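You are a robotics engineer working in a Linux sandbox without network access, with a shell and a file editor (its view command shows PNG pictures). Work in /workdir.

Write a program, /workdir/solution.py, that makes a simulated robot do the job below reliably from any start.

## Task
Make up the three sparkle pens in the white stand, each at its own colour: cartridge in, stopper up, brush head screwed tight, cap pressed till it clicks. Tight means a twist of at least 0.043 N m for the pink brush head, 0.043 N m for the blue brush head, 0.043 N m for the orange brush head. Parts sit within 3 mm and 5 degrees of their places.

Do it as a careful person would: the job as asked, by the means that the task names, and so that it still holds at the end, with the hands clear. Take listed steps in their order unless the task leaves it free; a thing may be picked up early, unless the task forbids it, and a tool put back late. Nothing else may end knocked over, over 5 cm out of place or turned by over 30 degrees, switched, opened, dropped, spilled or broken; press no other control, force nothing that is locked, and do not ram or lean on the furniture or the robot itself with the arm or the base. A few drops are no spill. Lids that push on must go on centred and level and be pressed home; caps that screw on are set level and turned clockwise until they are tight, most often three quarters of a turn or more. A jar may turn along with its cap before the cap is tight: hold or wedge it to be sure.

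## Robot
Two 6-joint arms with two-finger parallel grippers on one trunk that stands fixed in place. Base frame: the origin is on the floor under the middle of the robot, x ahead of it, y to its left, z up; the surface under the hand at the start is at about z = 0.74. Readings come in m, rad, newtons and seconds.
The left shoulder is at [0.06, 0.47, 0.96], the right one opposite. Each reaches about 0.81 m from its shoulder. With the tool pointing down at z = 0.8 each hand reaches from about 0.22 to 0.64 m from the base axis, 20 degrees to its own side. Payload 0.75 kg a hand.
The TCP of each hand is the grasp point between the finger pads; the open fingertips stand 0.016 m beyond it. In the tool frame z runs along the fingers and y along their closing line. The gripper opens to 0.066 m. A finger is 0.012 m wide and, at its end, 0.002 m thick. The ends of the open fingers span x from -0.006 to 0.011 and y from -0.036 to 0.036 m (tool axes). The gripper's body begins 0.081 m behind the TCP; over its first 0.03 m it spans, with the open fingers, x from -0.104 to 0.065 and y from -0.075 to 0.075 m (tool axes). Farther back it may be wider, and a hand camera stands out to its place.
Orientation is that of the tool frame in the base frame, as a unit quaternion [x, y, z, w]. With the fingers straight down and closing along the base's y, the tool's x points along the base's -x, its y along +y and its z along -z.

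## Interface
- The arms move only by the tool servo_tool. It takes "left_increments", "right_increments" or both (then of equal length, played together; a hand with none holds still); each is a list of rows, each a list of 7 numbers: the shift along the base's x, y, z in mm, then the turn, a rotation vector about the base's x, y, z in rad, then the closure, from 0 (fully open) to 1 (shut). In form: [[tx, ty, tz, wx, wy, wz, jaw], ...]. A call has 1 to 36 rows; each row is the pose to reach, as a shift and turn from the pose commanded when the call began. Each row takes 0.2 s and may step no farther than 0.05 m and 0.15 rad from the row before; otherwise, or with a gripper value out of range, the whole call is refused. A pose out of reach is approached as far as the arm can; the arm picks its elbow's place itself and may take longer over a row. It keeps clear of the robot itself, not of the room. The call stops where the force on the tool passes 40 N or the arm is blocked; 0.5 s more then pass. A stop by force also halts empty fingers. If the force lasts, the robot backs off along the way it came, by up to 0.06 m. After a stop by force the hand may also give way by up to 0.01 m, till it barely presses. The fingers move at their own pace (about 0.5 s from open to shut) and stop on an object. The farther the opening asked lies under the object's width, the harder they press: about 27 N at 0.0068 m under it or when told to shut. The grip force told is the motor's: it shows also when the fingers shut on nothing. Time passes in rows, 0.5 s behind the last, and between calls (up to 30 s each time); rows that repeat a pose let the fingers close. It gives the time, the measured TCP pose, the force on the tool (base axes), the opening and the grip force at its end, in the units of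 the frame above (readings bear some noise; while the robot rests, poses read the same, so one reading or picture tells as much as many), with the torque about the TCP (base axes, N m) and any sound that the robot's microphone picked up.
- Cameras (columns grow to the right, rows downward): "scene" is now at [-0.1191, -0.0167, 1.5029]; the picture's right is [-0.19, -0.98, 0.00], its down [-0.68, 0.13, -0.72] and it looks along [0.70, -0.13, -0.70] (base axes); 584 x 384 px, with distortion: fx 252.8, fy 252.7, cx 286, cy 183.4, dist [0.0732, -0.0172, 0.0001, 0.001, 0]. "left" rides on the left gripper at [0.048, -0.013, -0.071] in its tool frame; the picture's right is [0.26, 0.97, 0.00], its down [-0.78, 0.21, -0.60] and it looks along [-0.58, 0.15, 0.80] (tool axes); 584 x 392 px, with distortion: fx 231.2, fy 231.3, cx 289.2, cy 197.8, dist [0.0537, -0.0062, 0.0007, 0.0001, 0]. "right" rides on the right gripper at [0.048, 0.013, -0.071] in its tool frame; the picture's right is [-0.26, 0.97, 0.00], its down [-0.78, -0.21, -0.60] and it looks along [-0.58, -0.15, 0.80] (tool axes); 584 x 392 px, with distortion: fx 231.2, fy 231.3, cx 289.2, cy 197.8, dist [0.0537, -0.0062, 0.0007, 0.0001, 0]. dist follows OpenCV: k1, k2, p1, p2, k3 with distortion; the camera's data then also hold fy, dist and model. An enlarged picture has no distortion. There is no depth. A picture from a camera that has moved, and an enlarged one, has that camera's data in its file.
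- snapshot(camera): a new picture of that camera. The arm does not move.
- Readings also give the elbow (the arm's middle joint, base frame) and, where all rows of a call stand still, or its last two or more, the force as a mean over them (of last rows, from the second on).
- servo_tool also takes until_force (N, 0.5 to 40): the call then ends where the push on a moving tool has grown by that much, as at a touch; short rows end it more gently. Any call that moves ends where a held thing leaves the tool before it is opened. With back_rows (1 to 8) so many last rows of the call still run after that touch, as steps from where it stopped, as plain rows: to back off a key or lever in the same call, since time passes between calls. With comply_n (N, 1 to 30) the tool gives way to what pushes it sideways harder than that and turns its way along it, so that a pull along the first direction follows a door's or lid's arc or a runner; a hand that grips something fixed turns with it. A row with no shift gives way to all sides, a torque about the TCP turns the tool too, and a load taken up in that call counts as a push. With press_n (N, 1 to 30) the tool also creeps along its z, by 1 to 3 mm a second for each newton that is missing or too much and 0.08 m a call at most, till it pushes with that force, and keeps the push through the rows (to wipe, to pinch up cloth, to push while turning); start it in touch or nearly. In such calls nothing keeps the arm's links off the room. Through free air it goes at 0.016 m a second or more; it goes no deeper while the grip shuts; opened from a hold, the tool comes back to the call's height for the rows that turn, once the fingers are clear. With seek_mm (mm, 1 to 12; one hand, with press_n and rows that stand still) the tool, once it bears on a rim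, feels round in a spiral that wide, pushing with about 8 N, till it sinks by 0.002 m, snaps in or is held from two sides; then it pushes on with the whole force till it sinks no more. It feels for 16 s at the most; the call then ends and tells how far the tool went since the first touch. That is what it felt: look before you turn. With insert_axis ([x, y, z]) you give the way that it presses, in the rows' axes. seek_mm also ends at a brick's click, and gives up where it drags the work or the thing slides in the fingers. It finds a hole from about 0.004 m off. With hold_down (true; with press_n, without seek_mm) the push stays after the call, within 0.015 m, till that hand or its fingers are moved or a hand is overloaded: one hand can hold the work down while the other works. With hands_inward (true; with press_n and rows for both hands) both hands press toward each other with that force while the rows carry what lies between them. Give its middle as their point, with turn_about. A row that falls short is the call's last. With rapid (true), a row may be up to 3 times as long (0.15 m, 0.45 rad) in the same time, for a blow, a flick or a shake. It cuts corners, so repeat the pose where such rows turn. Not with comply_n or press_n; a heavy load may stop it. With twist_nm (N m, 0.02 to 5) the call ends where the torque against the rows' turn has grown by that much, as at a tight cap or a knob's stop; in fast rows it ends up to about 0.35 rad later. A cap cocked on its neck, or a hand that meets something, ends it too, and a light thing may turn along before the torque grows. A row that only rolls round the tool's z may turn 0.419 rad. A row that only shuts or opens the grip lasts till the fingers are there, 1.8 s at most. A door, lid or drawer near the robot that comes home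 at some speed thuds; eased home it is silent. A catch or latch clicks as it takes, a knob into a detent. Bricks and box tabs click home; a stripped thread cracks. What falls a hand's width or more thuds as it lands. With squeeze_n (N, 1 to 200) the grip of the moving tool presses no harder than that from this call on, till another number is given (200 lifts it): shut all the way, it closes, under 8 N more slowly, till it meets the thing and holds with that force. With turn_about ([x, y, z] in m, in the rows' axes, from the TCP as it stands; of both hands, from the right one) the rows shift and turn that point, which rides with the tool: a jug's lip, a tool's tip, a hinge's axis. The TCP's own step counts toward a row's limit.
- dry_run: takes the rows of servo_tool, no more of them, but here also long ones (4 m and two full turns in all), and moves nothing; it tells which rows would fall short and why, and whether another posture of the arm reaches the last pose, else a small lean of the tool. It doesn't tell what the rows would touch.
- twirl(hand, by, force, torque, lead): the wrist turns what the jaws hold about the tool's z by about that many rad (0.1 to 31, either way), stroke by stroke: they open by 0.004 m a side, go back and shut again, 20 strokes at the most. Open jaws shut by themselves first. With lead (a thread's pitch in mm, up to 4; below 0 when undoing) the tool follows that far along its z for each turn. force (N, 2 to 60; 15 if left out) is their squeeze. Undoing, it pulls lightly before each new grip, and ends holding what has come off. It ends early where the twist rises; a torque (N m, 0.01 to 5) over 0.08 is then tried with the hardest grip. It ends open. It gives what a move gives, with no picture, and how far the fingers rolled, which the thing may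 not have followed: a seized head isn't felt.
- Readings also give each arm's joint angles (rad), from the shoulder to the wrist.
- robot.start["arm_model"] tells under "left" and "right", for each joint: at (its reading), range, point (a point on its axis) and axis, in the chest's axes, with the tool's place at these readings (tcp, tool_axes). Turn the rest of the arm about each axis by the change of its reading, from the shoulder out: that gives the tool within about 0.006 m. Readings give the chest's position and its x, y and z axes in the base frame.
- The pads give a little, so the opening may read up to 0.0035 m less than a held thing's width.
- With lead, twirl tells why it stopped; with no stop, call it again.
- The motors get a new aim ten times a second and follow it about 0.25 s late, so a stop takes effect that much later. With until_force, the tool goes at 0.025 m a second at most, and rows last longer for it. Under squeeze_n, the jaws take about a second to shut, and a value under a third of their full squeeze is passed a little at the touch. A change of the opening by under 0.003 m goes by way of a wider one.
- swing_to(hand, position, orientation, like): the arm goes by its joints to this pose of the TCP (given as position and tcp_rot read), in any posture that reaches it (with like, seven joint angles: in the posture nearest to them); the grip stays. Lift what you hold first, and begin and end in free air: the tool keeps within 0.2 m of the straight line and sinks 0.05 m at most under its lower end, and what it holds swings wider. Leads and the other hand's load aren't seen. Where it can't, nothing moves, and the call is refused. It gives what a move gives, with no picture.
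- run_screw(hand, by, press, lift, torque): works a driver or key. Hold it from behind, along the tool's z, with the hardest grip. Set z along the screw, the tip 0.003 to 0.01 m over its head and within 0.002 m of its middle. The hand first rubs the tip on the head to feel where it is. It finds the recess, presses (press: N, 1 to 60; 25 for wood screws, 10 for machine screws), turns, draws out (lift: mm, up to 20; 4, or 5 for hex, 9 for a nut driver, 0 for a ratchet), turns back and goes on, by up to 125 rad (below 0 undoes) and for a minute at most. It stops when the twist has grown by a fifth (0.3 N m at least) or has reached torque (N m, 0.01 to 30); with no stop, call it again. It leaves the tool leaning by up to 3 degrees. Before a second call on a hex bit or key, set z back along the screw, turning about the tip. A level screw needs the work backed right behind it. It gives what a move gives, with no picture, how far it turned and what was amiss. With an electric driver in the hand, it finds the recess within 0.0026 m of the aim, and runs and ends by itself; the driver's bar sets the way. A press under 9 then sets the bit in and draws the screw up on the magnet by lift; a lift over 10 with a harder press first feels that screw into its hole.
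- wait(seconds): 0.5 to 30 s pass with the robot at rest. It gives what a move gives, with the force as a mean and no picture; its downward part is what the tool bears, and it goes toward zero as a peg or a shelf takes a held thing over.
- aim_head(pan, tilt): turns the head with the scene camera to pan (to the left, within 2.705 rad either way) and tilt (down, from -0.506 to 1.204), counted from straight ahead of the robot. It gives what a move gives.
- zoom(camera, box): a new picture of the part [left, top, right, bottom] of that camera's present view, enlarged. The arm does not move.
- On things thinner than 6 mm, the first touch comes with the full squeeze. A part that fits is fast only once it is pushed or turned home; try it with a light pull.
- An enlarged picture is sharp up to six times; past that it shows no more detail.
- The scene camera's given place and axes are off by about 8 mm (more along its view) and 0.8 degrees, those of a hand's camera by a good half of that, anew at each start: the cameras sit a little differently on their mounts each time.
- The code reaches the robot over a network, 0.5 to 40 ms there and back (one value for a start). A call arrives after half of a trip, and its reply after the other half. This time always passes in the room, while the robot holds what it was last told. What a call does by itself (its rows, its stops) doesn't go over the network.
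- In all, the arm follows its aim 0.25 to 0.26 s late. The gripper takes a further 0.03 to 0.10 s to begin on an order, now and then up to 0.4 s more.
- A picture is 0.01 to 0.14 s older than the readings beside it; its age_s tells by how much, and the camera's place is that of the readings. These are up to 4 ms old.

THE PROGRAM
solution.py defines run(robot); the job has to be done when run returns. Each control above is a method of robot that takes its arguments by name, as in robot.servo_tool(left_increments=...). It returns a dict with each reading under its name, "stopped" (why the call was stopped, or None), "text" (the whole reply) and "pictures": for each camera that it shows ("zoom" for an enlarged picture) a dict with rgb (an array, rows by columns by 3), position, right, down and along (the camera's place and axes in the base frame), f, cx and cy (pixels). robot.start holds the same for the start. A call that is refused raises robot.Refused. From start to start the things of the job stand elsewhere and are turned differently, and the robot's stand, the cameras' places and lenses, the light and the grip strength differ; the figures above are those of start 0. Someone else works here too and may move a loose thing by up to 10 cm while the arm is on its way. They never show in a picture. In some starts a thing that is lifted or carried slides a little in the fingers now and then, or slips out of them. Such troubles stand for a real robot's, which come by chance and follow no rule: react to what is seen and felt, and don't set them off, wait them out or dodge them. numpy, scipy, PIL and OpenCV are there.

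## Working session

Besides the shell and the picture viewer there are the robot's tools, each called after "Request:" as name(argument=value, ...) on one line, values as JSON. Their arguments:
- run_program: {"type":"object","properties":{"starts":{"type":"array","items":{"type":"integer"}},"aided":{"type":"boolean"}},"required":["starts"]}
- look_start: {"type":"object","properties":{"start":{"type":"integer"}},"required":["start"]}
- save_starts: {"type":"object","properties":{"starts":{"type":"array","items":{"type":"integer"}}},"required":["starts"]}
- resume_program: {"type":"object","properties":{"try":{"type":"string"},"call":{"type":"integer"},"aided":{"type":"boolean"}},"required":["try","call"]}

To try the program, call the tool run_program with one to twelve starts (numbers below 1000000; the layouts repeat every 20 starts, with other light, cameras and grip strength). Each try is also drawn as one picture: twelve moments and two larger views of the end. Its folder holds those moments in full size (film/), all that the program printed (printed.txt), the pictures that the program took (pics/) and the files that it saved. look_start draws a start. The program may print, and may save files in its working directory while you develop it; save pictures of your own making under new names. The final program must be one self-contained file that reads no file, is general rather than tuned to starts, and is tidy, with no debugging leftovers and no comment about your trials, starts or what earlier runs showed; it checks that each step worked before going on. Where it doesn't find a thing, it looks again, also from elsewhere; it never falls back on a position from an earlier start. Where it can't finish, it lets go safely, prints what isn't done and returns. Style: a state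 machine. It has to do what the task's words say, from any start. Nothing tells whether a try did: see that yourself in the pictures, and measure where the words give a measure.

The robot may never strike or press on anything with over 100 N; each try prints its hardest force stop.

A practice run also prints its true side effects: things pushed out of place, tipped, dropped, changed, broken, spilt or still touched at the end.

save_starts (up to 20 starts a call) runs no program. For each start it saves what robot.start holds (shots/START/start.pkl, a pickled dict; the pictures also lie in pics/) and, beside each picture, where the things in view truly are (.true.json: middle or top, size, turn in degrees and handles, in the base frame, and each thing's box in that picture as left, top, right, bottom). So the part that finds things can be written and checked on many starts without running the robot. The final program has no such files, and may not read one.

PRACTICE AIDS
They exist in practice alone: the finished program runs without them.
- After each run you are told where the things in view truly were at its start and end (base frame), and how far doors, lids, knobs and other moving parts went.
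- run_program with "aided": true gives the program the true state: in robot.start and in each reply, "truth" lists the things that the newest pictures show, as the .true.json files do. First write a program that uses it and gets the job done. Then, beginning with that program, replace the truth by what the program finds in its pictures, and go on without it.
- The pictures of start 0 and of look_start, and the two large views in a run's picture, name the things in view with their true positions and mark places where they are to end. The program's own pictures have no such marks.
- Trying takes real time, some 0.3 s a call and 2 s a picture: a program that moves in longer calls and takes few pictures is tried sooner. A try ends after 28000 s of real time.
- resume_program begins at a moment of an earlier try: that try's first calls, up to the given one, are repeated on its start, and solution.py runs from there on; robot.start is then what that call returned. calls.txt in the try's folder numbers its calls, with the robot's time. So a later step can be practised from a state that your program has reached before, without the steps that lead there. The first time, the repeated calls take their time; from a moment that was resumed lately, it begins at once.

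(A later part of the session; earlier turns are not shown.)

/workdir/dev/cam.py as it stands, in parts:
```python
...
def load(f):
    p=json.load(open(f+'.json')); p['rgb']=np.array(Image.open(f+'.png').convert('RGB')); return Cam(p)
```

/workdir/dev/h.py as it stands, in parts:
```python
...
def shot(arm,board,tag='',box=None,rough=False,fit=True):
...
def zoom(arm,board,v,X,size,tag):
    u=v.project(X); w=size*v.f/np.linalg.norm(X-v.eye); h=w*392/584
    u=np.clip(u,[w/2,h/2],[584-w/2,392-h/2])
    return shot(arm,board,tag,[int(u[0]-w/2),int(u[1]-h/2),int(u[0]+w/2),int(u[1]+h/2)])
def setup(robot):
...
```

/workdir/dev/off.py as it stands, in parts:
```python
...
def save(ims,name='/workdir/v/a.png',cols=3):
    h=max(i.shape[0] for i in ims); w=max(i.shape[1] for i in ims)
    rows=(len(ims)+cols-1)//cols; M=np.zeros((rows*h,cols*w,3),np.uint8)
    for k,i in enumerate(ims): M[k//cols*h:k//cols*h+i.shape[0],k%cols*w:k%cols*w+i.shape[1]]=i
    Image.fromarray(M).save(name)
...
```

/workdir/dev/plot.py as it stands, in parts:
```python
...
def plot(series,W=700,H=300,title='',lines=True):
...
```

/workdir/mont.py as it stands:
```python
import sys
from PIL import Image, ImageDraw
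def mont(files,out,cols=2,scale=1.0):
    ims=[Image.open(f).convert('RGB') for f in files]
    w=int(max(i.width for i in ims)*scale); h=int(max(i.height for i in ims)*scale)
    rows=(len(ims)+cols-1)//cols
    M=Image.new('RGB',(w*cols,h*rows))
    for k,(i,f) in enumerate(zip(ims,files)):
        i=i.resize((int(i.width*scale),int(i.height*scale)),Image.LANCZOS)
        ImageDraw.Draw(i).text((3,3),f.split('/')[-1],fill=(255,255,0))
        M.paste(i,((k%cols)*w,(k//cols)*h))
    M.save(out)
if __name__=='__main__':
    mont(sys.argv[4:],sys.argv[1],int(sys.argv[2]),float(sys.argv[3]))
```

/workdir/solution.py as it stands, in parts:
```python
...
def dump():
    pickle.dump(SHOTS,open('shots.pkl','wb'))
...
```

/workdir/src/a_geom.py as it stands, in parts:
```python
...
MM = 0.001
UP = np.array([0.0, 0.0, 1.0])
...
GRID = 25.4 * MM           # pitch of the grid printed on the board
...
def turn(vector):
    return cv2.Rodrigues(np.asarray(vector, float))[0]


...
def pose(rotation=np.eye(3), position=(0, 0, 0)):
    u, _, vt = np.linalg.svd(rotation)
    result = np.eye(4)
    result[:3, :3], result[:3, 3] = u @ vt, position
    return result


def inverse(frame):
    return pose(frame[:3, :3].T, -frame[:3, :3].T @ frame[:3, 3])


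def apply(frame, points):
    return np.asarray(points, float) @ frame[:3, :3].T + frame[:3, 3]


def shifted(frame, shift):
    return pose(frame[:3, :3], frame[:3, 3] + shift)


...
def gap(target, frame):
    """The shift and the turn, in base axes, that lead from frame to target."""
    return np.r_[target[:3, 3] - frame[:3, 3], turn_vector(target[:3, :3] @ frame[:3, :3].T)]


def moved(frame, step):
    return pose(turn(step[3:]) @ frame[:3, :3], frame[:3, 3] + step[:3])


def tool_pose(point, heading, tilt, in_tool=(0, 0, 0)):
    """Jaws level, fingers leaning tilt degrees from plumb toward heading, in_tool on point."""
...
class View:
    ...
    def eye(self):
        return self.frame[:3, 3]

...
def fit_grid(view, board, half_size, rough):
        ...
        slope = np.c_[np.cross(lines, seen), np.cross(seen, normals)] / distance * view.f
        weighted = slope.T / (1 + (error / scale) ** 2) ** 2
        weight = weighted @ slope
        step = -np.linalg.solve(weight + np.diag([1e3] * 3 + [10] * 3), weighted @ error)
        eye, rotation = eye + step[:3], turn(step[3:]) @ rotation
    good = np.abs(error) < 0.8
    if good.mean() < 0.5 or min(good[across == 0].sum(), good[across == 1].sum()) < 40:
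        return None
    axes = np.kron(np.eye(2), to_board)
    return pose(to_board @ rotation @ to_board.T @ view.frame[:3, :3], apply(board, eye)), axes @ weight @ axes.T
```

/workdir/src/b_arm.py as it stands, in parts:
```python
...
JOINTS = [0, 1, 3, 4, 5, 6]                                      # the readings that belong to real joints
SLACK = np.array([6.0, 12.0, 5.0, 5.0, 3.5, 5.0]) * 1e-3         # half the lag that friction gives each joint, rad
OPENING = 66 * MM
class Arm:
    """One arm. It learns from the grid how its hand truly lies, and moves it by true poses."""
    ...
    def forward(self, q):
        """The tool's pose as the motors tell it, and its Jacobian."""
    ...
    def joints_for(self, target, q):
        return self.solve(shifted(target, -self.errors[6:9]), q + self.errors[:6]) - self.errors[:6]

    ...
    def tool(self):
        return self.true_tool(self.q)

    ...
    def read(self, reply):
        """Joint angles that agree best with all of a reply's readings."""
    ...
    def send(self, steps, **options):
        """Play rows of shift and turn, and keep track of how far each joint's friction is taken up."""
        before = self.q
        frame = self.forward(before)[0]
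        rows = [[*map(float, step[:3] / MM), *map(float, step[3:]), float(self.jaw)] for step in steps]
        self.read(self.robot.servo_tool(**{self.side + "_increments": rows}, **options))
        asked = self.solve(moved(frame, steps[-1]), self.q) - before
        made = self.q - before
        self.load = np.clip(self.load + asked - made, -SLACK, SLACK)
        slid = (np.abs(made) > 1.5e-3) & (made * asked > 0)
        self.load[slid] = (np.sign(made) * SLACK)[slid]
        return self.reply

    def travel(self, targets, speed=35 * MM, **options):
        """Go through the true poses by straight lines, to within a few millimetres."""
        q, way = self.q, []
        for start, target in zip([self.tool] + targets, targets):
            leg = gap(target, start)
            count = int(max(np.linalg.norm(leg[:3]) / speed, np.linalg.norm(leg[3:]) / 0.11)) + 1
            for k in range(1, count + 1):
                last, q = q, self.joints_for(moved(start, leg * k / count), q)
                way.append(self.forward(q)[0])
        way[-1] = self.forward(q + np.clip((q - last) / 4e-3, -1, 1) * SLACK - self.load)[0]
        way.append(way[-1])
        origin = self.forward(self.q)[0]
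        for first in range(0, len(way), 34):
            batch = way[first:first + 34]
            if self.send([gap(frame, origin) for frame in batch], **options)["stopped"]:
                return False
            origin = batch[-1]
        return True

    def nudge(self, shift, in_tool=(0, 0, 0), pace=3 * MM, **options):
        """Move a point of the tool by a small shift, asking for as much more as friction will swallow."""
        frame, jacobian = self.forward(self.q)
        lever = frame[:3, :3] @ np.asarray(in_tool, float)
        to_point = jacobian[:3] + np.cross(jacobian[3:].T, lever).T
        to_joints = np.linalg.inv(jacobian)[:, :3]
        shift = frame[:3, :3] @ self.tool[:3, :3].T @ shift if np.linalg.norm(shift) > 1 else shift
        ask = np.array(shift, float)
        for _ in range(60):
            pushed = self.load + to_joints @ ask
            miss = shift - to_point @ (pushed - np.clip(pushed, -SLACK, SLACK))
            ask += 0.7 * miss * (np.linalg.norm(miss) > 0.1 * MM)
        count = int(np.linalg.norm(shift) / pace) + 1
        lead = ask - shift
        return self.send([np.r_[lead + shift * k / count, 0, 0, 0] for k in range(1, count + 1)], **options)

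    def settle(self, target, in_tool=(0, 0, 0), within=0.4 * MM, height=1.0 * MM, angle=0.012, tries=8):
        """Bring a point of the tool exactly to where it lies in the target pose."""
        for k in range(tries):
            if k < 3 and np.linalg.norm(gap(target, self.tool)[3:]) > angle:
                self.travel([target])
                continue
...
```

View /workdir/v/a.png

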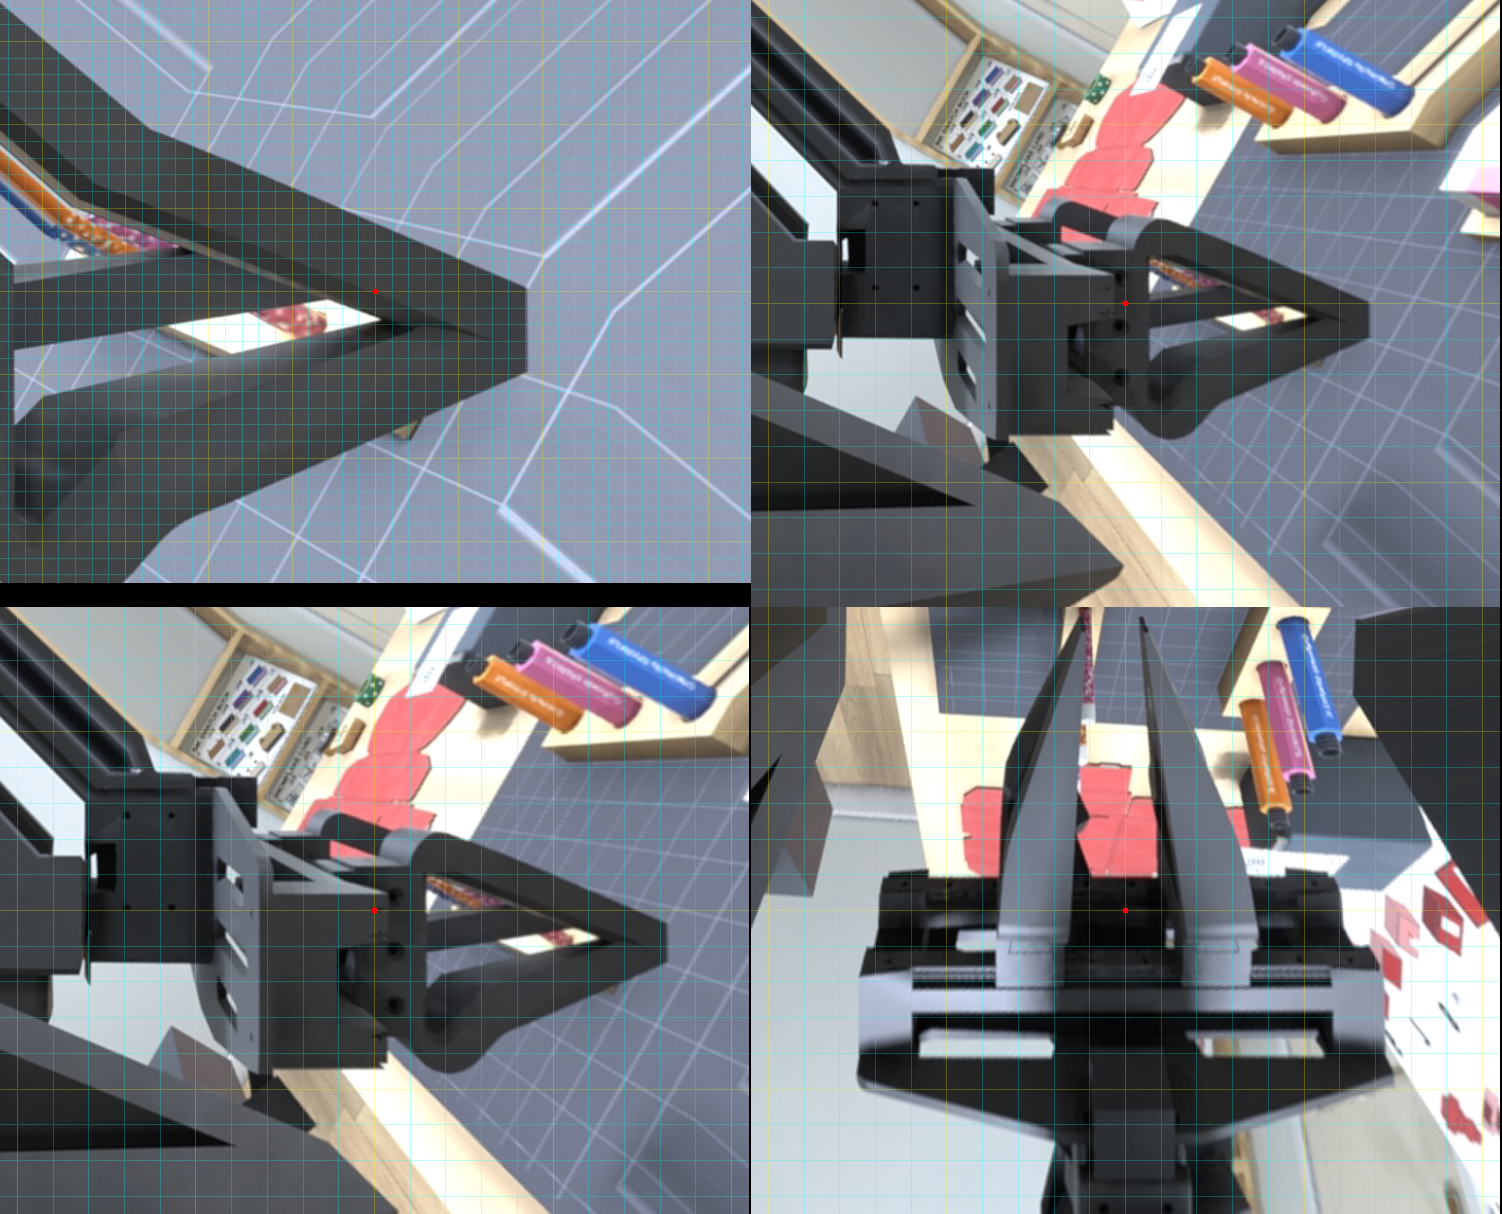

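```bash
cd /workdir; cat > dev/e9.py <<'E'
def run(robot):
    L,R=Arm(robot,'left'),Arm(robot,'right')
    for a,s in((L,1),(R,-1)): a.travel([shifted(a.tool,UP*(1.05-a.tool[2,3])),tool_pose(np.array([0.30,s*0.45,1.05]),0,0)])
    L.travel([tool_pose(np.array([0.48,0.02,0.93]),-47,30)]); LOG=[]
    def do(tag,rows,**k):
        L.read(robot.servo_tool(left_increments=[list(map(float,x))+[0]*(7-len(x)) for x in rows],**k)); LOG.append((tag,rows[-1],L.q,L.tool,L.reply['clock']))
    lat=np.array([0.73,0.68,0]); rad=np.array([0.68,-0.73,0])
    for tag,d,k in(('lat',lat,{}),('rad',rad,{}),('down',-UP,{}),('latU',-lat,dict(until_force=20))):
        do(tag,[d*i*3 for i in range(1,7)])
        for i in range(50): do(tag,[d*0.2],**k)
    print(L.reply['text'])
    pickle.dump(LOG,open('log.pkl','wb'))
E
cat src/a_geom.py src/b_arm.py <(echo "import pickle") dev/e9.py > solution.py
cat > /tmp/p.py <<'E'
exec(open('/workdir/dev/off.py').read())
sys.path.insert(0,'dev'); import plot as P
L=pickle.load(open(sorted(glob.glob('runs/*/log.pkl'))[-1],'rb')); B=np.array([[0.73,0.68,0],[0.68,-0.73,0],[0,0,1]]); rows=[]
for tag in dict.fromkeys(l[0] for l in L):
    M=[l for l in L if l[0]==tag]; n=np.arange(len(M)); q=np.array([l[2]-M[0][2] for l in M])*1e3; g=np.array([gap(l[3],M[0][3]) for l in M])*1e3
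    rows.append([P.plot([(n,q[:,k]) for k in range(6)],W=520,title=tag+' q'),P.plot([(n,(g[:,:3]@B.T)[:,k]) for k in range(3)],W=520,title='lat rad z'),P.plot([(n,(g[:,3:]@B.T)[:,k]) for k in range(3)],W=460,title='rot')])
P.save(rows,'v/p.png')
E
```

```text
(no output)
```

Request:
run_program(starts=[0], aided=true)

```text
start 0: the program ran to its end; ended at 166 s after 207 calls; force stops 0; side effects: none; picture: runs/014_start0/film.png
truly, at the start (base frame, m): pink pen barrel middle [0.52, 0.28, 0.797], turned -90.0 degrees; pink ink cartridge middle [0.39, 0.225, 0.793], turned -90.0 degrees; blue pen barrel middle [0.52, 0.225, 0.797], turned -76.0 degrees; blue ink cartridge middle [0.39, 0.335, 0.793], turned -90.0 degrees; orange pen barrel middle [0.52, 0.335, 0.797], turned -110.0 degrees; orange ink cartridge middle [0.39, 0.28, 0.793], turned -90.0 degrees; pink brush head middle [0.431, -0.209, 0.776], turned -116.0 degrees; pink brush cap middle [0.352, -0.178, 0.77], turned -11.0 degrees; blue brush head middle [0.524, -0.039, 0.776], turned 66.0 degrees; blue brush cap middle [0.342, -0.25, 0.77], turned -121.0 degrees; orange brush head middle [0.476, -0.133, 0.776], turned 12.0 degrees; orange brush cap middle [0.345, -0.04, 0.77], turned 142.0 degrees; pen stand middle [0.49, 0.07, 0.767], turned -90.0 degrees; black project board middle [0.45, 0.07, 0.756], turned -90.0 degrees
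truly, at the end (base frame, m): pink pen barrel middle [0.52, 0.28, 0.797], turned -90.0 degrees; pink ink cartridge middle [0.39, 0.225, 0.793], turned -90.0 degrees; blue pen barrel middle [0.52, 0.225, 0.797], turned -76.0 degrees; blue ink cartridge middle [0.39, 0.335, 0.793], turned -90.0 degrees; orange pen barrel middle [0.52, 0.335, 0.797], turned -110.0 degrees; orange ink cartridge middle [0.39, 0.28, 0.793], turned -90.0 degrees; pink brush head middle [0.431, -0.209, 0.776], turned -116.0 degrees; pink brush cap middle [0.352, -0.178, 0.77], turned -11.0 degrees; blue brush head middle [0.524, -0.039, 0.776], turned 66.0 degrees; blue brush cap middle [0.342, -0.25, 0.77], turned -121.0 degrees; orange brush head middle [0.476, -0.133, 0.776], turned 12.0 degrees; orange brush cap middle [0.345, -0.04, 0.77], turned 142.0 degrees; pen stand middle [0.49, 0.07, 0.767], turned -90.0 degrees; black project board middle [0.45, 0.07, 0.756], turned -90.0 degrees; sparkle pen leaflet middle [0.775, 0.155, 0.873], turned -100.0 degrees
truly, parts that move: red mailer right inner wall turns from 90 (shut) to 0 (open) degrees: 0 at the start, 0 to 0 on the way, 0 at the end; red mailer right wall top turns from 90 (shut) to 0 (open) degrees: 0 at the start, 0 to 0 on the way, 0 at the end; red mailer right front ear turns from 90 (shut) to 0 (open) degrees: -0 at the start, -0 to -0 on the way, -0 at the end
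clock: 166.0
left_position: [0.4914, 0.0022, 0.8808]
left_tcp_rot: [0.393, 0.887, -0.097, 0.223]
left_force: [2.2, -1.7, 0.8]
left_torque: [0.04, 0.03, -0.03]
left_grip_width: 0.066
left_finger_force: 0.0
left_joint angles: [0.826, 0.771, 0.0, 1.056, 0.002, 0.822, -0.009]
left_elbow: [0.231, 0.2848, 1.135]
right_position: [0.2942, -0.4499, 1.0566]
right_tcp_rot: [0.003, 1.0, 0.008, 0.003]
right_force: [0.8, -0.3, -0.1]
right_torque: [0.01, -0.01, -0.01]
right_grip_width: 0.0661
right_finger_force: 0.1
right_joint angles: [0.073, -0.414, 0.0, 1.991, 0.016, 1.559, 0.077]
right_elbow: [-0.0033, -0.4765, 1.2613]
left joints allow a turn about the tool's z of: [2.967, -2.967]
chest position: [-0.0, 0.0, 0.96]
chest axes: [[1.0, 0.0, 0.0], [0.0, 1.0, 0.0], [0.0, 0.0, 1.0]]
head pan, tilt: [-0.188, 0.77]
```

```bash
cd /workdir; python3 /tmp/p.py
```

```text
(no output)
```

View /workdir/v/p.png

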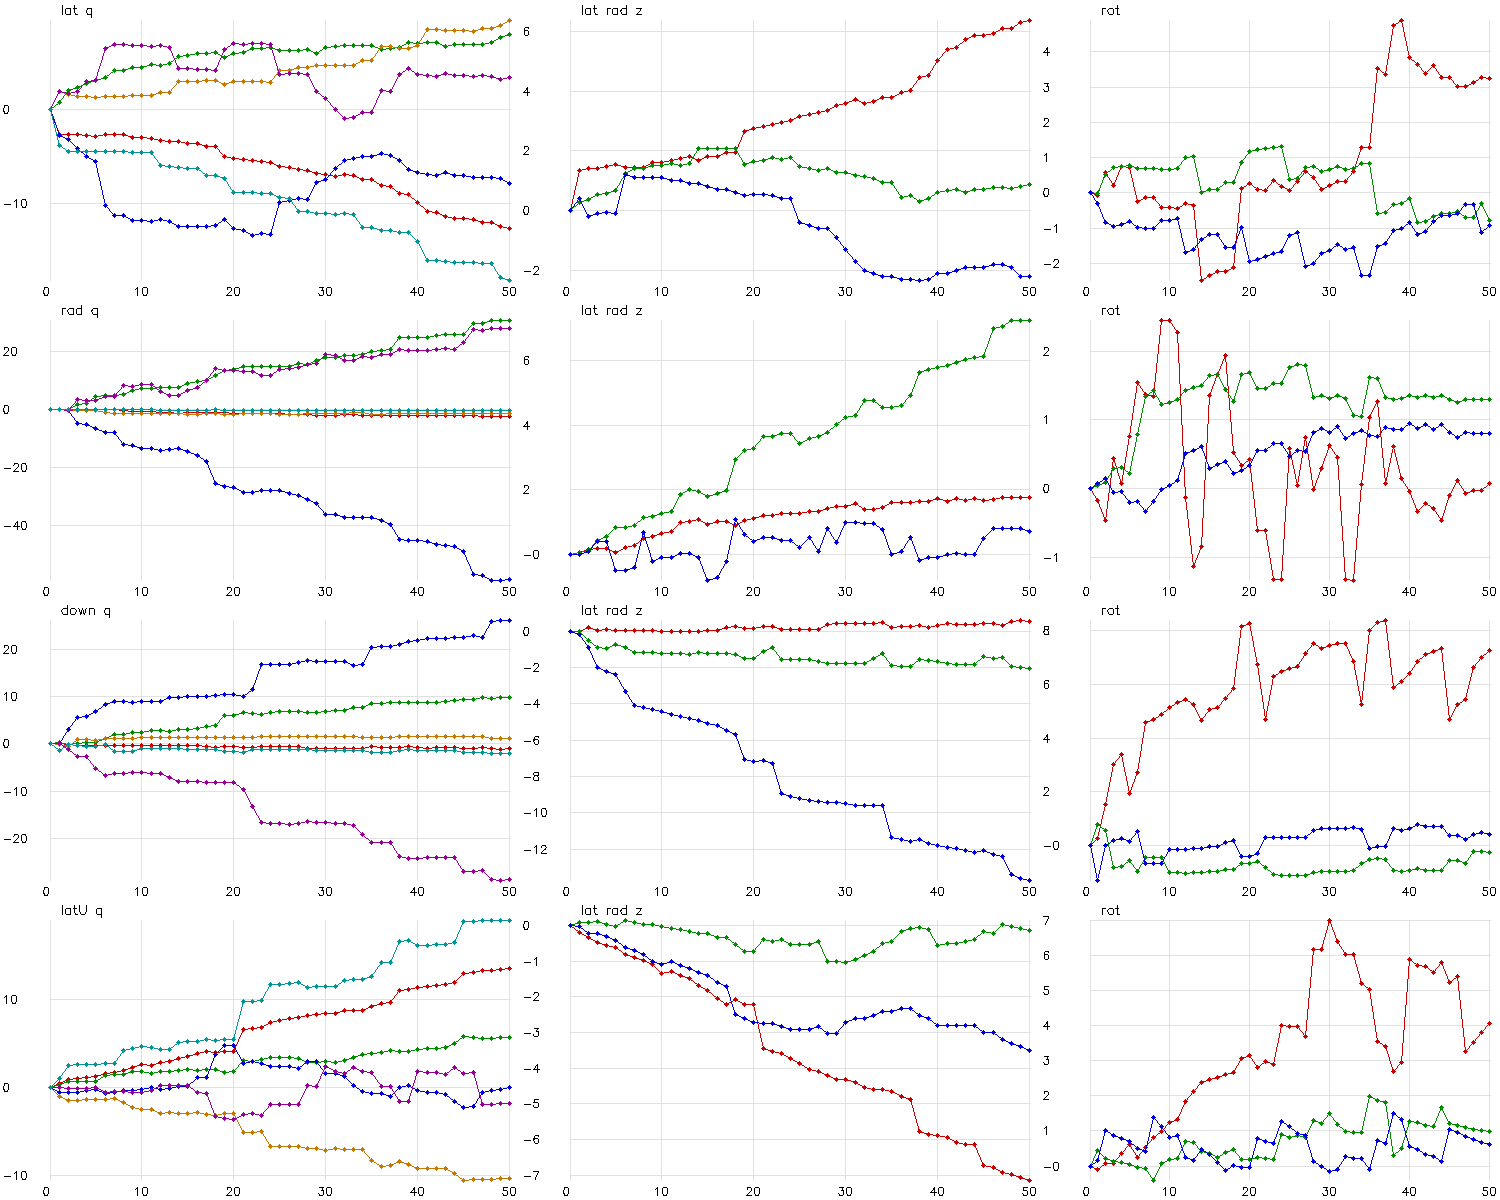

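```bash
cd /workdir; python3 - <<'E'
s=open('src/b_arm.py').read()
i=s.index('    def travel(')
s=s[:i]+'''    def travel(self, targets, speed=35 * MM, **options):
        """Go through the true poses by straight lines, to within a centimetre or so."""
        q, way = self.q, []
        for start, target in zip([self.tool] + targets, targets):
            leg = gap(target, start)
            count = int(max(np.linalg.norm(leg[:3]) / speed, np.linalg.norm(leg[3:]) / 0.11)) + 1
            for k in range(1, count + 1):
                last, q = q, self.joints_for(moved(start, leg * k / count), q)
                way.append(self.forward(q)[0])
        way[-1] = self.forward(q + np.clip((q - last) / 8e-3, -1, 1) * SLACK - self.load)[0]
        way.append(way[-1])
        origin = self.forward(self.q)[0]
        for first in range(0, len(way), 34):
            batch = way[first:first + 34]
            if self.send([gap(frame, origin) for frame in batch], **options)["stopped"]:
                return False
            origin = batch[-1]
        return True

    def nudge(self, shift, in_tool, spin=np.zeros(3), pace=4 * MM, **options):
        """Shift a point of the tool a little, asking for as much more as friction will swallow."""
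        frame, jacobian = self.forward(self.q)
        to_point = jacobian[:3] + np.cross(jacobian[3:].T, frame[:3, :3] @ in_tool).T
        to_joints = np.linalg.inv(jacobian)
        load = np.clip(self.load, -SLACK, SLACK) + to_joints[:, 3:] @ spin
        ask = np.array(shift, float)
        for _ in range(60):
            pushed = load + to_joints[:, :3] @ ask
            miss = shift - to_point @ (pushed - np.clip(pushed, -SLACK, SLACK))
            ask += 0.7 * miss * (np.linalg.norm(miss) > 0.15 * MM)
        count = int(max(np.linalg.norm(shift) / pace, np.linalg.norm(spin) / 0.04)) + 1
        rows = [np.r_[ask + shift * (k / count - 1), spin * k / count] for k in range(1, count + 1)]
        return self.send(rows, **options)

    def miss(self, target, in_tool):
        return apply(target, in_tool) - apply(self.tool, in_tool)

    def settle(self, target, in_tool, within=0.5 * MM, height=1.5 * MM, angle=0.014, tries=12):
        """Bring a point of the tool to where it lies in the target pose."""
        for k in range(tries):
            miss, spin = self.miss(target, in_tool), gap(target, self.tool)[3:]
            level = np.linalg.norm(spin) < angle or k > tries / 2
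            if level and np.linalg.norm(miss[:2]) < within and abs(miss[2]) < height:
                return True
            if 0 < miss[2] < height:
                miss[2] = 0
            self.nudge(0.85 * miss, in_tool, spin * (not level))
        return False

    def lower(self, target, in_tool, step=3 * MM, give=7 * MM, steer=0.7):
        """Sink to the target in steps, keeping plumb over it. False where something bears the tool first."""
        unanswered = 0
        while unanswered < give:
            miss = self.miss(target, in_tool)
            if miss[2] > -0.6 * MM:
                return True
            sink = np.clip(-miss[2], 1.0 * MM, step)
            self.nudge(np.r_[steer * miss[:2], -sink], in_tool)
            unanswered = max(0, unanswered + sink - 2 * (self.miss(target, in_tool)[2] - miss[2]))
        return False

    def set_jaws(self, width, **options):
        self.jaw = float(np.clip(1 - width / OPENING, 0, 1))
        return self.send([np.zeros(6)] * 2, **options)


'''
s=s.replace("SLACK = np.array([6.0, 12.0, 5.0, 5.0, 3.5, 5.0]) * 1e-3         # half the lag that friction gives each joint, rad","SLACK = np.array([4.5, 9.5, 5.0, 2.0, 2.0, 4.5]) * 1e-3          # the lag that friction surely gives each joint, rad")
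s=s.replace("""np.clip(self.load + asked - made, -SLACK, SLACK)
        slid = (np.abs(made) > 1.5e-3) & (made * asked > 0)
        self.load[slid] = (np.sign(made) * SLACK)[slid]""","""np.clip(self.load + asked - made, -1.2 * SLACK, 1.2 * SLACK)
        slid = (np.abs(made) > 2.5e-3) & (made * asked > 0)
        self.load[slid] = (np.sign(made) * 1.2 * SLACK)[slid]""")
open('src/b_arm.py','w').write(s)
s=open('src/a_geom.py').read()
s=s.replace("""    axes = np.kron(np.eye(2), to_board)
""","""    eye[:2] -= np.round((eye - apply(inverse(board), view.eye))[:2] / GRID) * GRID
    axes = np.kron(np.eye(2), to_board)
""")
open('src/a_geom.py','w').write(s)
E
cat >> dev/h.py <<'E'
TRACE=[None]
_send=Arm.send
def send(self,steps,**o):
    r=_send(self,steps,**o)
    if TRACE[0] is not None:
        t,p=TRACE[0]; g=gap(t,self.tool)
        print('   ',len(steps),'ask',(steps[-1][:3]/MM).round(1),'at',(-self.miss(t,p)/MM).round(1),'rot',np.degrees(-g[3:]).round(1),'F',r[self.side+'_force'],'w',r[self.side+'_grip_width'],r['stopped'] or '',*[l for l in r['text'].split('\n') if 'sound' in l.lower() or 'hear' in l.lower()])
    return r
Arm.send=send
def observe(O,board,X,heading,dist=0.17,elev=30):
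    "camera of O looks at X, which shows between the fingertips and the picture's middle"
    h,e=np.radians([heading,elev]); eye=X-dist*np.array([np.cos(e)*np.cos(h),np.cos(e)*np.sin(h),-np.sin(e)])
    return tool_pose(eye,heading,90-elev+25,O.mount[:3,3]) if 0 else tool_pose(eye,heading,min(90-elev+18,75),O.mount[:3,3])
E
cat > dev/e10.py <<'E'
def run(robot):
    T,board,L,R=setup(robot); c=board[:3,3]
    G=np.array([4.5,0,5])*MM; th=25
    B=T['pink pen barrel']*[1,1,0]+[0,0,0.818]; S=T['pen stand']*[1,1,0]+[0,0.05,0.782]
    R.travel([observe(R,board,S+UP*0.01,45)]); L.set_jaws(0.032)
    g=tool_pose(B,0,th,G); L.travel([shifted(g,UP*0.12),shifted(g,UP*0.06)]); TRACE[0]=g,G
    print('settle',L.settle(shifted(g,UP*0.045),G,within=1*MM,height=3*MM)); shot(L,board,'pre')
    print('lower',L.lower(g,G,step=12*MM),L.settle(g,G)); v=shot(L,board,'around')
    L.set_jaws(0); foot=apply(inverse(L.tool),B*[1,1,0]+UP*0.752); held=inverse(L.tool)@pose(np.eye(3),B*[1,1,0]+UP*0.752); print('foot',foot/MM); v=shot(L,board,'held')
    for k in range(3): L.nudge(np.r_[L.miss(g,foot)[:2],10*MM],foot)
    TRACE[0]=None
    L.travel([shifted(g,UP*0.11)]); shot(L,board,'lifted')
    want=pose(turn([0,0,np.radians(-60)]),S)@inverse(held)
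    L.travel([shifted(want,UP*0.09),shifted(want,UP*0.03)]); TRACE[0]=want,foot
    print('settle',L.settle(shifted(want,UP*0.012),foot,within=1*MM,height=3*MM)); print(L.lower(shifted(want,UP*0.004),foot),L.settle(shifted(want,UP*0.003),foot,within=0.35*MM))
    def look(tag):
        for a in (L,R):
            v=shot(a,board,tag); zoom(a,board,v,S+UP*0.012,0.075,tag+'z')
    look('hover')
    print('lower',L.lower(shifted(want,-UP*0.006),foot,step=1.5*MM)); look('in')
    print('lower',L.lower(shifted(want,-UP*0.03),foot,steer=0.3)); look('down')
    L.set_jaws(0.03); TRACE[0]=None; L.travel([shifted(L.tool,UP*0.08)]); look('free')
    dump()
E
cat src/a_geom.py src/b_arm.py dev/h.py dev/e10.py > solution.py
```

```text
(no output)
```

Request:
run_program(starts=[0], aided=true)

```text
start 0: the program ran to its end; ended at 106 s after 106 calls; force stops 0; side effects: none; picture: runs/015_start0/film.png
truly, at the start (base frame, m): pink pen barrel middle [0.52, 0.28, 0.797], turned -90.0 degrees; pink ink cartridge middle [0.39, 0.225, 0.793], turned -90.0 degrees; blue pen barrel middle [0.52, 0.225, 0.797], turned -76.0 degrees; blue ink cartridge middle [0.39, 0.335, 0.793], turned -90.0 degrees; orange pen barrel middle [0.52, 0.335, 0.797], turned -110.0 degrees; orange ink cartridge middle [0.39, 0.28, 0.793], turned -90.0 degrees; pink brush head middle [0.431, -0.209, 0.776], turned -116.0 degrees; pink brush cap middle [0.352, -0.178, 0.77], turned -11.0 degrees; blue brush head middle [0.524, -0.039, 0.776], turned 66.0 degrees; blue brush cap middle [0.342, -0.25, 0.77], turned -121.0 degrees; orange brush head middle [0.476, -0.133, 0.776], turned 12.0 degrees; orange brush cap middle [0.345, -0.04, 0.77], turned 142.0 degrees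; pen stand middle [0.49, 0.07, 0.767], turned -90.0 degrees; black project board middle [0.45, 0.07, 0.756], turned -90.0 degrees
truly, at the end (base frame, m): pink pen barrel middle [0.491, 0.12, 0.803], turned -150.0 degrees; pink ink cartridge middle [0.39, 0.225, 0.793], turned -90.0 degrees; blue pen barrel middle [0.52, 0.225, 0.797], turned -76.0 degrees; blue ink cartridge middle [0.39, 0.335, 0.793], turned -90.0 degrees; orange pen barrel middle [0.52, 0.335, 0.797], turned -110.0 degrees; orange ink cartridge middle [0.39, 0.28, 0.793], turned -90.0 degrees; pink brush head middle [0.431, -0.209, 0.776], turned -116.0 degrees; pink brush cap middle [0.352, -0.178, 0.77], turned -11.0 degrees; blue brush head middle [0.524, -0.039, 0.776], turned 66.0 degrees; blue brush cap middle [0.342, -0.25, 0.77], turned -121.0 degrees; orange brush head middle [0.476, -0.133, 0.776], turned 12.0 degrees; orange brush cap middle [0.345, -0.04, 0.77], turned 142.0 degrees; pen stand middle [0.49, 0.069, 0.767], turned -90.0 degrees; black project board middle [0.45, 0.07, 0.756], turned -90.0 degrees; sparkle pen leaflet middle [0.775, 0.155, 0.873], turned -100.0 degrees; address label middle [0.576, 0.51, 0.815], turned -90.0 degrees
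truly, parts that move: red mailer right inner wall turns from 90 (shut) to 0 (open) degrees: 0 at the start, 0 to 0 on the way, 0 at the end; red mailer right wall top turns from 90 (shut) to 0 (open) degrees: 0 at the start, 0 to 0 on the way, 0 at the end; red mailer right front ear turns from 90 (shut) to 0 (open) degrees: -0 at the start, -0 to -0 on the way, -0 at the end
164 
    1 ask [-0.5  0.2 -0.4] at [-0.4  0.7  1.9] rot [0.1 0.6 0.1] F [2.1, -3.4, 0.6] w 0.0164 
    1 ask [-0.9 -5.3 -0.6] at [0.3 1.4 1. ] rot [0.2 0.3 0.2] F [-0.8, 1.1, 1.7] w 0.0164 
    1 ask [-0.  -1.3  2.5] at [0.2 1.  2.5] rot [0.4 0.4 0.1] F [-4.6, 2.6, -0.5] w 0.0164 
    1 ask [-0.3 -0.8 -0.3] at [ 0.1 -0.7  3.4] rot [0.4 0.4 0.2] F [-4.1, 3.0, 0.5] w 0.0164 
    1 ask [1.2 5.5 1.1] at [-0.2 -1.3  3.7] rot [ 0.3  0.4 -0.1] F [-0.5, -1.4, 1.0] w 0.0164 
    1 ask [ 0.4  1.  -0.2] at [0.9 0.1 3.9] rot [ 0.2  0.4 -0. ] F [0.9, -1.2, 0.1] w 0.0164 
    1 ask [-3.4 -3.7 -0. ] at [1.1 0.6 3. ] rot [0.4 0.3 0.1] F [2.1, -1.3, 0.0] w 0.0164 
    1 ask [ 0.7 -2.2  1.2] at [-0.3 -0.   2.8] rot [0.5 0.5 0.1] F [-0.8, 0.7, -0.7] w 0.0164 
True True
hover left innov [-0.33  0.08 -0.12] [-0.05 -0.14 -0.  ] post [-0.28  0.07 -0.12] dq [ 0.18 -0.36  0.25]
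hover no grid
    1 ask [-2.2  1.2 -4.2] at [ 0.2 -0.2  2. ] rot [0.4 0.2 0.2] F [2.9, -1.4, 0.5] w 0.0164 
    1 ask [-0.5  0.4 -3. ] at [-0.3 -0.1  0. ] rot [0.2 0.1 0.4] F [1.4, -0.6, 0.1] w 0.0164 
    1 ask [ 2.8  4.3 -3.6] at [-0.5  0.1 -1.9] rot [-0.  -0.  -0.1] F [0.9, -1.9, 1.8] w 0.0164 
    1 ask [ 3.2 -1.2  1.5] at [-0.2  1.1 -2.5] rot [ 0.1  0.2 -0.1] F [-4.8, 4.0, 1.7] w 0.0164 
    1 ask [-1.8 -4.  -1.3] at [-0.3  1.8 -4.3] rot [0.3 0.4 0.2] F [-5.6, 4.2, 0.8] w 0.0164 
    1 ask [ 0.4 -1.3 -1.4] at [-0.3  1.2 -6.4] rot [0.4 0.4 0.2] F [-4.4, 4.7, 0.9] w 0.0164 
lower True
in left innov [-0.29 -0.15  0.2 ] [-0.05 -0.1  -0.02] post [-0.25 -0.09  0.14] dq [ 0.32 -0.45 -0.03]
in no grid
    1 ask [ 0.  -0.5 -3.1] at [ 0.1  1.2 -9.5] rot [0.5 0.4 0.3] F [-4.4, 4.3, 1.6] w 0.0164 
    1 ask [-3.   2.1 -6.3] at [  0.7   0.6 -11.9] rot [0.2 0.2 0.6] F [-0.2, 0.5, 2.3] w 0.0164 
    1 ask [-0.2 -0.2 -3. ] at [  0.8   0.9 -14.7] rot [0.2 0.2 0.5] F [-1.6, 1.7, 3.2] w 0.0164 
    1 ask [-0.2 -0.3 -3. ] at [  1.2   0.6 -14.9] rot [0.1 0.  0.5] F [-1.1, 2.8, 5.9] w 0.0164 
    1 ask [-0.4 -0.2 -3. ] at [  2.   -0.2 -14.8] rot [-0.  -0.1  0.6] F [-3.4, 3.7, 9.3] w 0.0164 
    1 ask [-0.6  0.1 -3. ] at [  3.2  -1.7 -15. ] rot [-0.4 -0.4  0.6] F [-2.5, 3.2, 10.9] w 0.0164 
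lower False
down left innov [-0.56  0.    0.12] [-0.05 -0.15  0.  ] post [-0.47  0.01  0.09] dq [ 0.24 -0.33  0.25]
down no grid
    2 ask [0. 0. 0.] at [  3.8  -0.6 -14.8] rot [-0.3 -0.6  0.6] F [0.0, 1.2, -0.5] w 0.0305 
free left innov [ 0.02  0.   -0.19] [-0.03 -0.   -0.02] post [ 0.02  0.01 -0.17] dq [ 0.37 -0.47  0.2 ]
free no grid
```

```bash
cd /workdir; R=$(ls -d runs/* | tail -1); tail -n +13 $R/printed.txt | cut -c1-170 | head -50; python3 mont.py v/a.png 4 0.65 $(ls $R/pics/*.png | tail -20)
```

```text
    2 ask [ 3.   2.8 -4.9] at [-1.7 -0.8 45.7] rot [0.1 0.5 0.1] F [-0.7, 0.1, 1.6] w 0.032 
    1 ask [ 1.4  0.6 -0.6] at [-0.9  0.9 45. ] rot [0.1 0.6 0.2] F [-1.9, 1.1, 1.8] w 0.032 
    1 ask [-1.4 -4.3 -0.2] at [-1.1  1.2 44.7] rot [0.2 0.6 0.3] F [-2.6, 1.8, 1.7] w 0.032 
    1 ask [ 0.8 -0.9 -0.1] at [-1.2  1.2 43. ] rot [0.4 0.9 0.3] F [-3.5, 2.0, 0.8] w 0.032 
    1 ask [-0.4 -0.5  4. ] at [-0.  -0.  43.8] rot [0.3 0.5 0.1] F [2.0, -1.4, -1.0] w 0.032 
settle True
pre left innov [-0.81  0.19 -0.34] [-0.1   0.14 -0.09] post [-0.22  0.25 -0.33] dq [-0.65  0.46  0.36]
    4 ask [  1.    4.7 -18.1] at [ 0.5 -1.  33.8] rot [ 0.1 -0.3 -0.4] F [0.2, -0.1, 1.8] w 0.032 
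    4 ask [ -0.4   0.7 -12. ] at [ 1.1  0.3 21.3] rot [ 0.1 -0.4 -0.3] F [0.5, -0.4, 2.0] w 0.032 
    4 ask [ -2.6  -4.2 -12. ] at [0.5 1.5 9.7] rot [ 0.2 -0.5  0.3] F [0.1, -0.9, 2.1] w 0.032 
    3 ask [-0.4 -1.  -9.7] at [-1.   0.2  0.4] rot [ 0.3 -0.4  0.4] F [0.2, 1.1, 1.7] w 0.032 
    1 ask [5.2 2.5 2.4] at [-2.  -0.3 -0.9] rot [0.4 0.  0.1] F [-5.0, 2.2, 1.9] w 0.032 
    1 ask [1.7 0.3 0. ] at [-0.2 -0.7 -1.5] rot [0.3 0.  0.1] F [-4.9, 1.6, 1.6] w 0.032 
    1 ask [ 1.4 -0.1  6.3] at [-0.2 -0.7  0. ] rot [0.6 0.6 0. ] F [-3.9, 1.4, -1.8] w 0.032 
    1 ask [-1.2  1.4  2.6] at [2.1 0.5 0.1] rot [0.  0.1 0. ] F [5.8, -4.1, -2.2] w 0.032 
    1 ask [-3.7 -4.2 -0.1] at [ 0.5  1.7 -0.7] rot [0.2 0.2 0.3] F [6.0, -2.6, -3.1] w 0.032 
    1 ask [-0.4 -1.4 -0. ] at [-0.2 -0.2 -0.2] rot [0.2 0.1 0.2] F [4.2, -1.2, -2.7] w 0.032 
lower True True
around left innov [-0.5  -0.21 -0.17] [0.07 0.07 0.04] post [-0.2  -0.16 -0.12] dq [-0.56 -0.02  0.04]
    2 ask [0. 0. 0.] at [-0.5 -0.4 -0. ] rot [0.2 0.1 0.2] F [2.7, -0.4, -0.4] w 0.0164 
foot [31.8   0.21 65.04]
held left innov [-0.05 -0.1  -0.09] [0.05 0.11 0.04] post [ 0.01 -0.09 -0.04] dq [-0.67 -0.14  0.06]
    3 ask [ 5.6  2.4 12.9] at [-0.1 -0.4  7.5] rot [ 0.4  0.8 -0.4] F [0.2, 0.2, -4.1] w 0.0164 
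    3 ask [ 1.  -0.1 10. ] at [ 1.  -0.5 16.3] rot [ 0.4  1.1 -0.4] F [-0.6, -0.6, -4.4] w 0.0164 
    3 ask [ 0.2  0.  10. ] at [ 1.3 -0.7 26.6] rot [ 0.3  0.8 -0.4] F [-0.4, -0.3, -3.6] w 0.0164 
lifted left innov [-1.4   1.16 -0.96] [-0.11 -0.28 -0.07] post [-1.29  1.07 -0.94] dq [-0.52  0.12  0.34]
    5 ask [ -5.3   1.4 -22.1] at [-3.3  3.2 11.5] rot [-0.2  0.1  0.3] F [0.9, 0.3, 1.4] w 0.0164 
    1 ask [ 5.  -4.5  3.1] at [-2.2  2.1 10.5] rot [0.2 0.5 0.3] F [-4.3, 4.2, 0.7] w 0.0164 
    1 ask [ 1.9 -1.8  0. ] at [-0.8  0.2  9.4] rot [0.2 0.5 0.3] F [-4.7, 4.4, 0.5] w 0.0164 
settle True
    1 ask [ 3.9  2.9 -2.8] at [ 0.1 -1.1  6.6] rot [0.3 0.7 0.1] F [-6.3, 3.8, 0.9] w 0.0164 
    1 ask [-2.2  2.5 -4.1] at [ 0.9 -1.7  4.9] rot [-0.   0.4 -0. ] F [1.6, -1.9, 2.1] w 0.0164 
    1 ask [-0.2  0.9  0.7] at [ 0.8 -0.5  4.1] rot [0.  0.5 0. ] F [1.2, -2.9, 0.5] w 0.0164 
    1 ask [-0.5  0.2 -0.4] at [-0.4  0.7  1.9] rot [0.1 0.6 0.1] F [2.1, -3.4, 0.6] w 0.0164 
    1 ask [-0.9 -5.3 -0.6] at [0.3 1.4 1. ] rot [0.2 0.3 0.2] F [-0.8, 1.1, 1.7] w 0.0164 
    1 ask [-0.  -1.3  2.5] at [0.2 1.  2.5] rot [0.4 0.4 0.1] F [-4.6, 2.6, -0.5] w 0.0164 
    1 ask [-0.3 -0.8 -0.3] at [ 0.1 -0.7  3.4] rot [0.4 0.4 0.2] F [-4.1, 3.0, 0.5] w 0.0164 
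    1 ask [1.2 5.5 1.1] at [-0.2 -1.3  3.7] rot [ 0.3  0.4 -0.1] F [-0.5, -1.4, 1.0] w 0.0164 
    1 ask [ 0.4  1.  -0.2] at [0.9 0.1 3.9] rot [ 0.2  0.4 -0. ] F [0.9, -1.2, 0.1] w 0.0164 
    1 ask [-3.4 -3.7 -0. ] at [1.1 0.6 3. ] rot [0.4 0.3 0.1] F [2.1, -1.3, 0.0] w 0.0164 
    1 ask [ 0.7 -2.2  1.2] at [-0.3 -0.   2.8] rot [0.5 0.5 0.1] F [-0.8, 0.7, -0.7] w 0.0164 
True True
hover left innov [-0.33  0.08 -0.12] [-0.05 -0.14 -0.  ] post [-0.28  0.07 -0.12] dq [ 0.18 -0.36  0.25]
hover no grid
    1 ask [-2.2  1.2 -4.2] at [ 0.2 -0.2  2. ] rot [0.4 0.2 0.2] F [2.9, -1.4, 0.5] w 0.0164 
    1 ask [-0.5  0.4 -3. ] at [-0.3 -0.1  0. ] rot [0.2 0.1 0.4] F [1.4, -0.6, 0.1] w 0.0164 
    1 ask [ 2.8  4.3 -3.6] at [-0.5  0.1 -1.9] rot [-0.  -0.  -0.1] F [0.9, -1.9, 1.8] w 0.0164 
    1 ask [ 3.2 -1.2  1.5] at [-0.2  1.1 -2.5] rot [ 0.1  0.2 -0.1] F [-4.8, 4.0, 1.7] w 0.0164 
    1 ask [-1.8 -4.  -1.3] at [-0.3  1.8 -4.3] rot [0.3 0.4 0.2] F [-5.6, 4.2, 0.8] w 0.0164 
    1 ask [ 0.4 -1.3 -1.4] at [-0.3  1.2 -6.4] rot [0.4 0.4 0.2] F [-4.4, 4.7, 0.9] w 0.0164 
```

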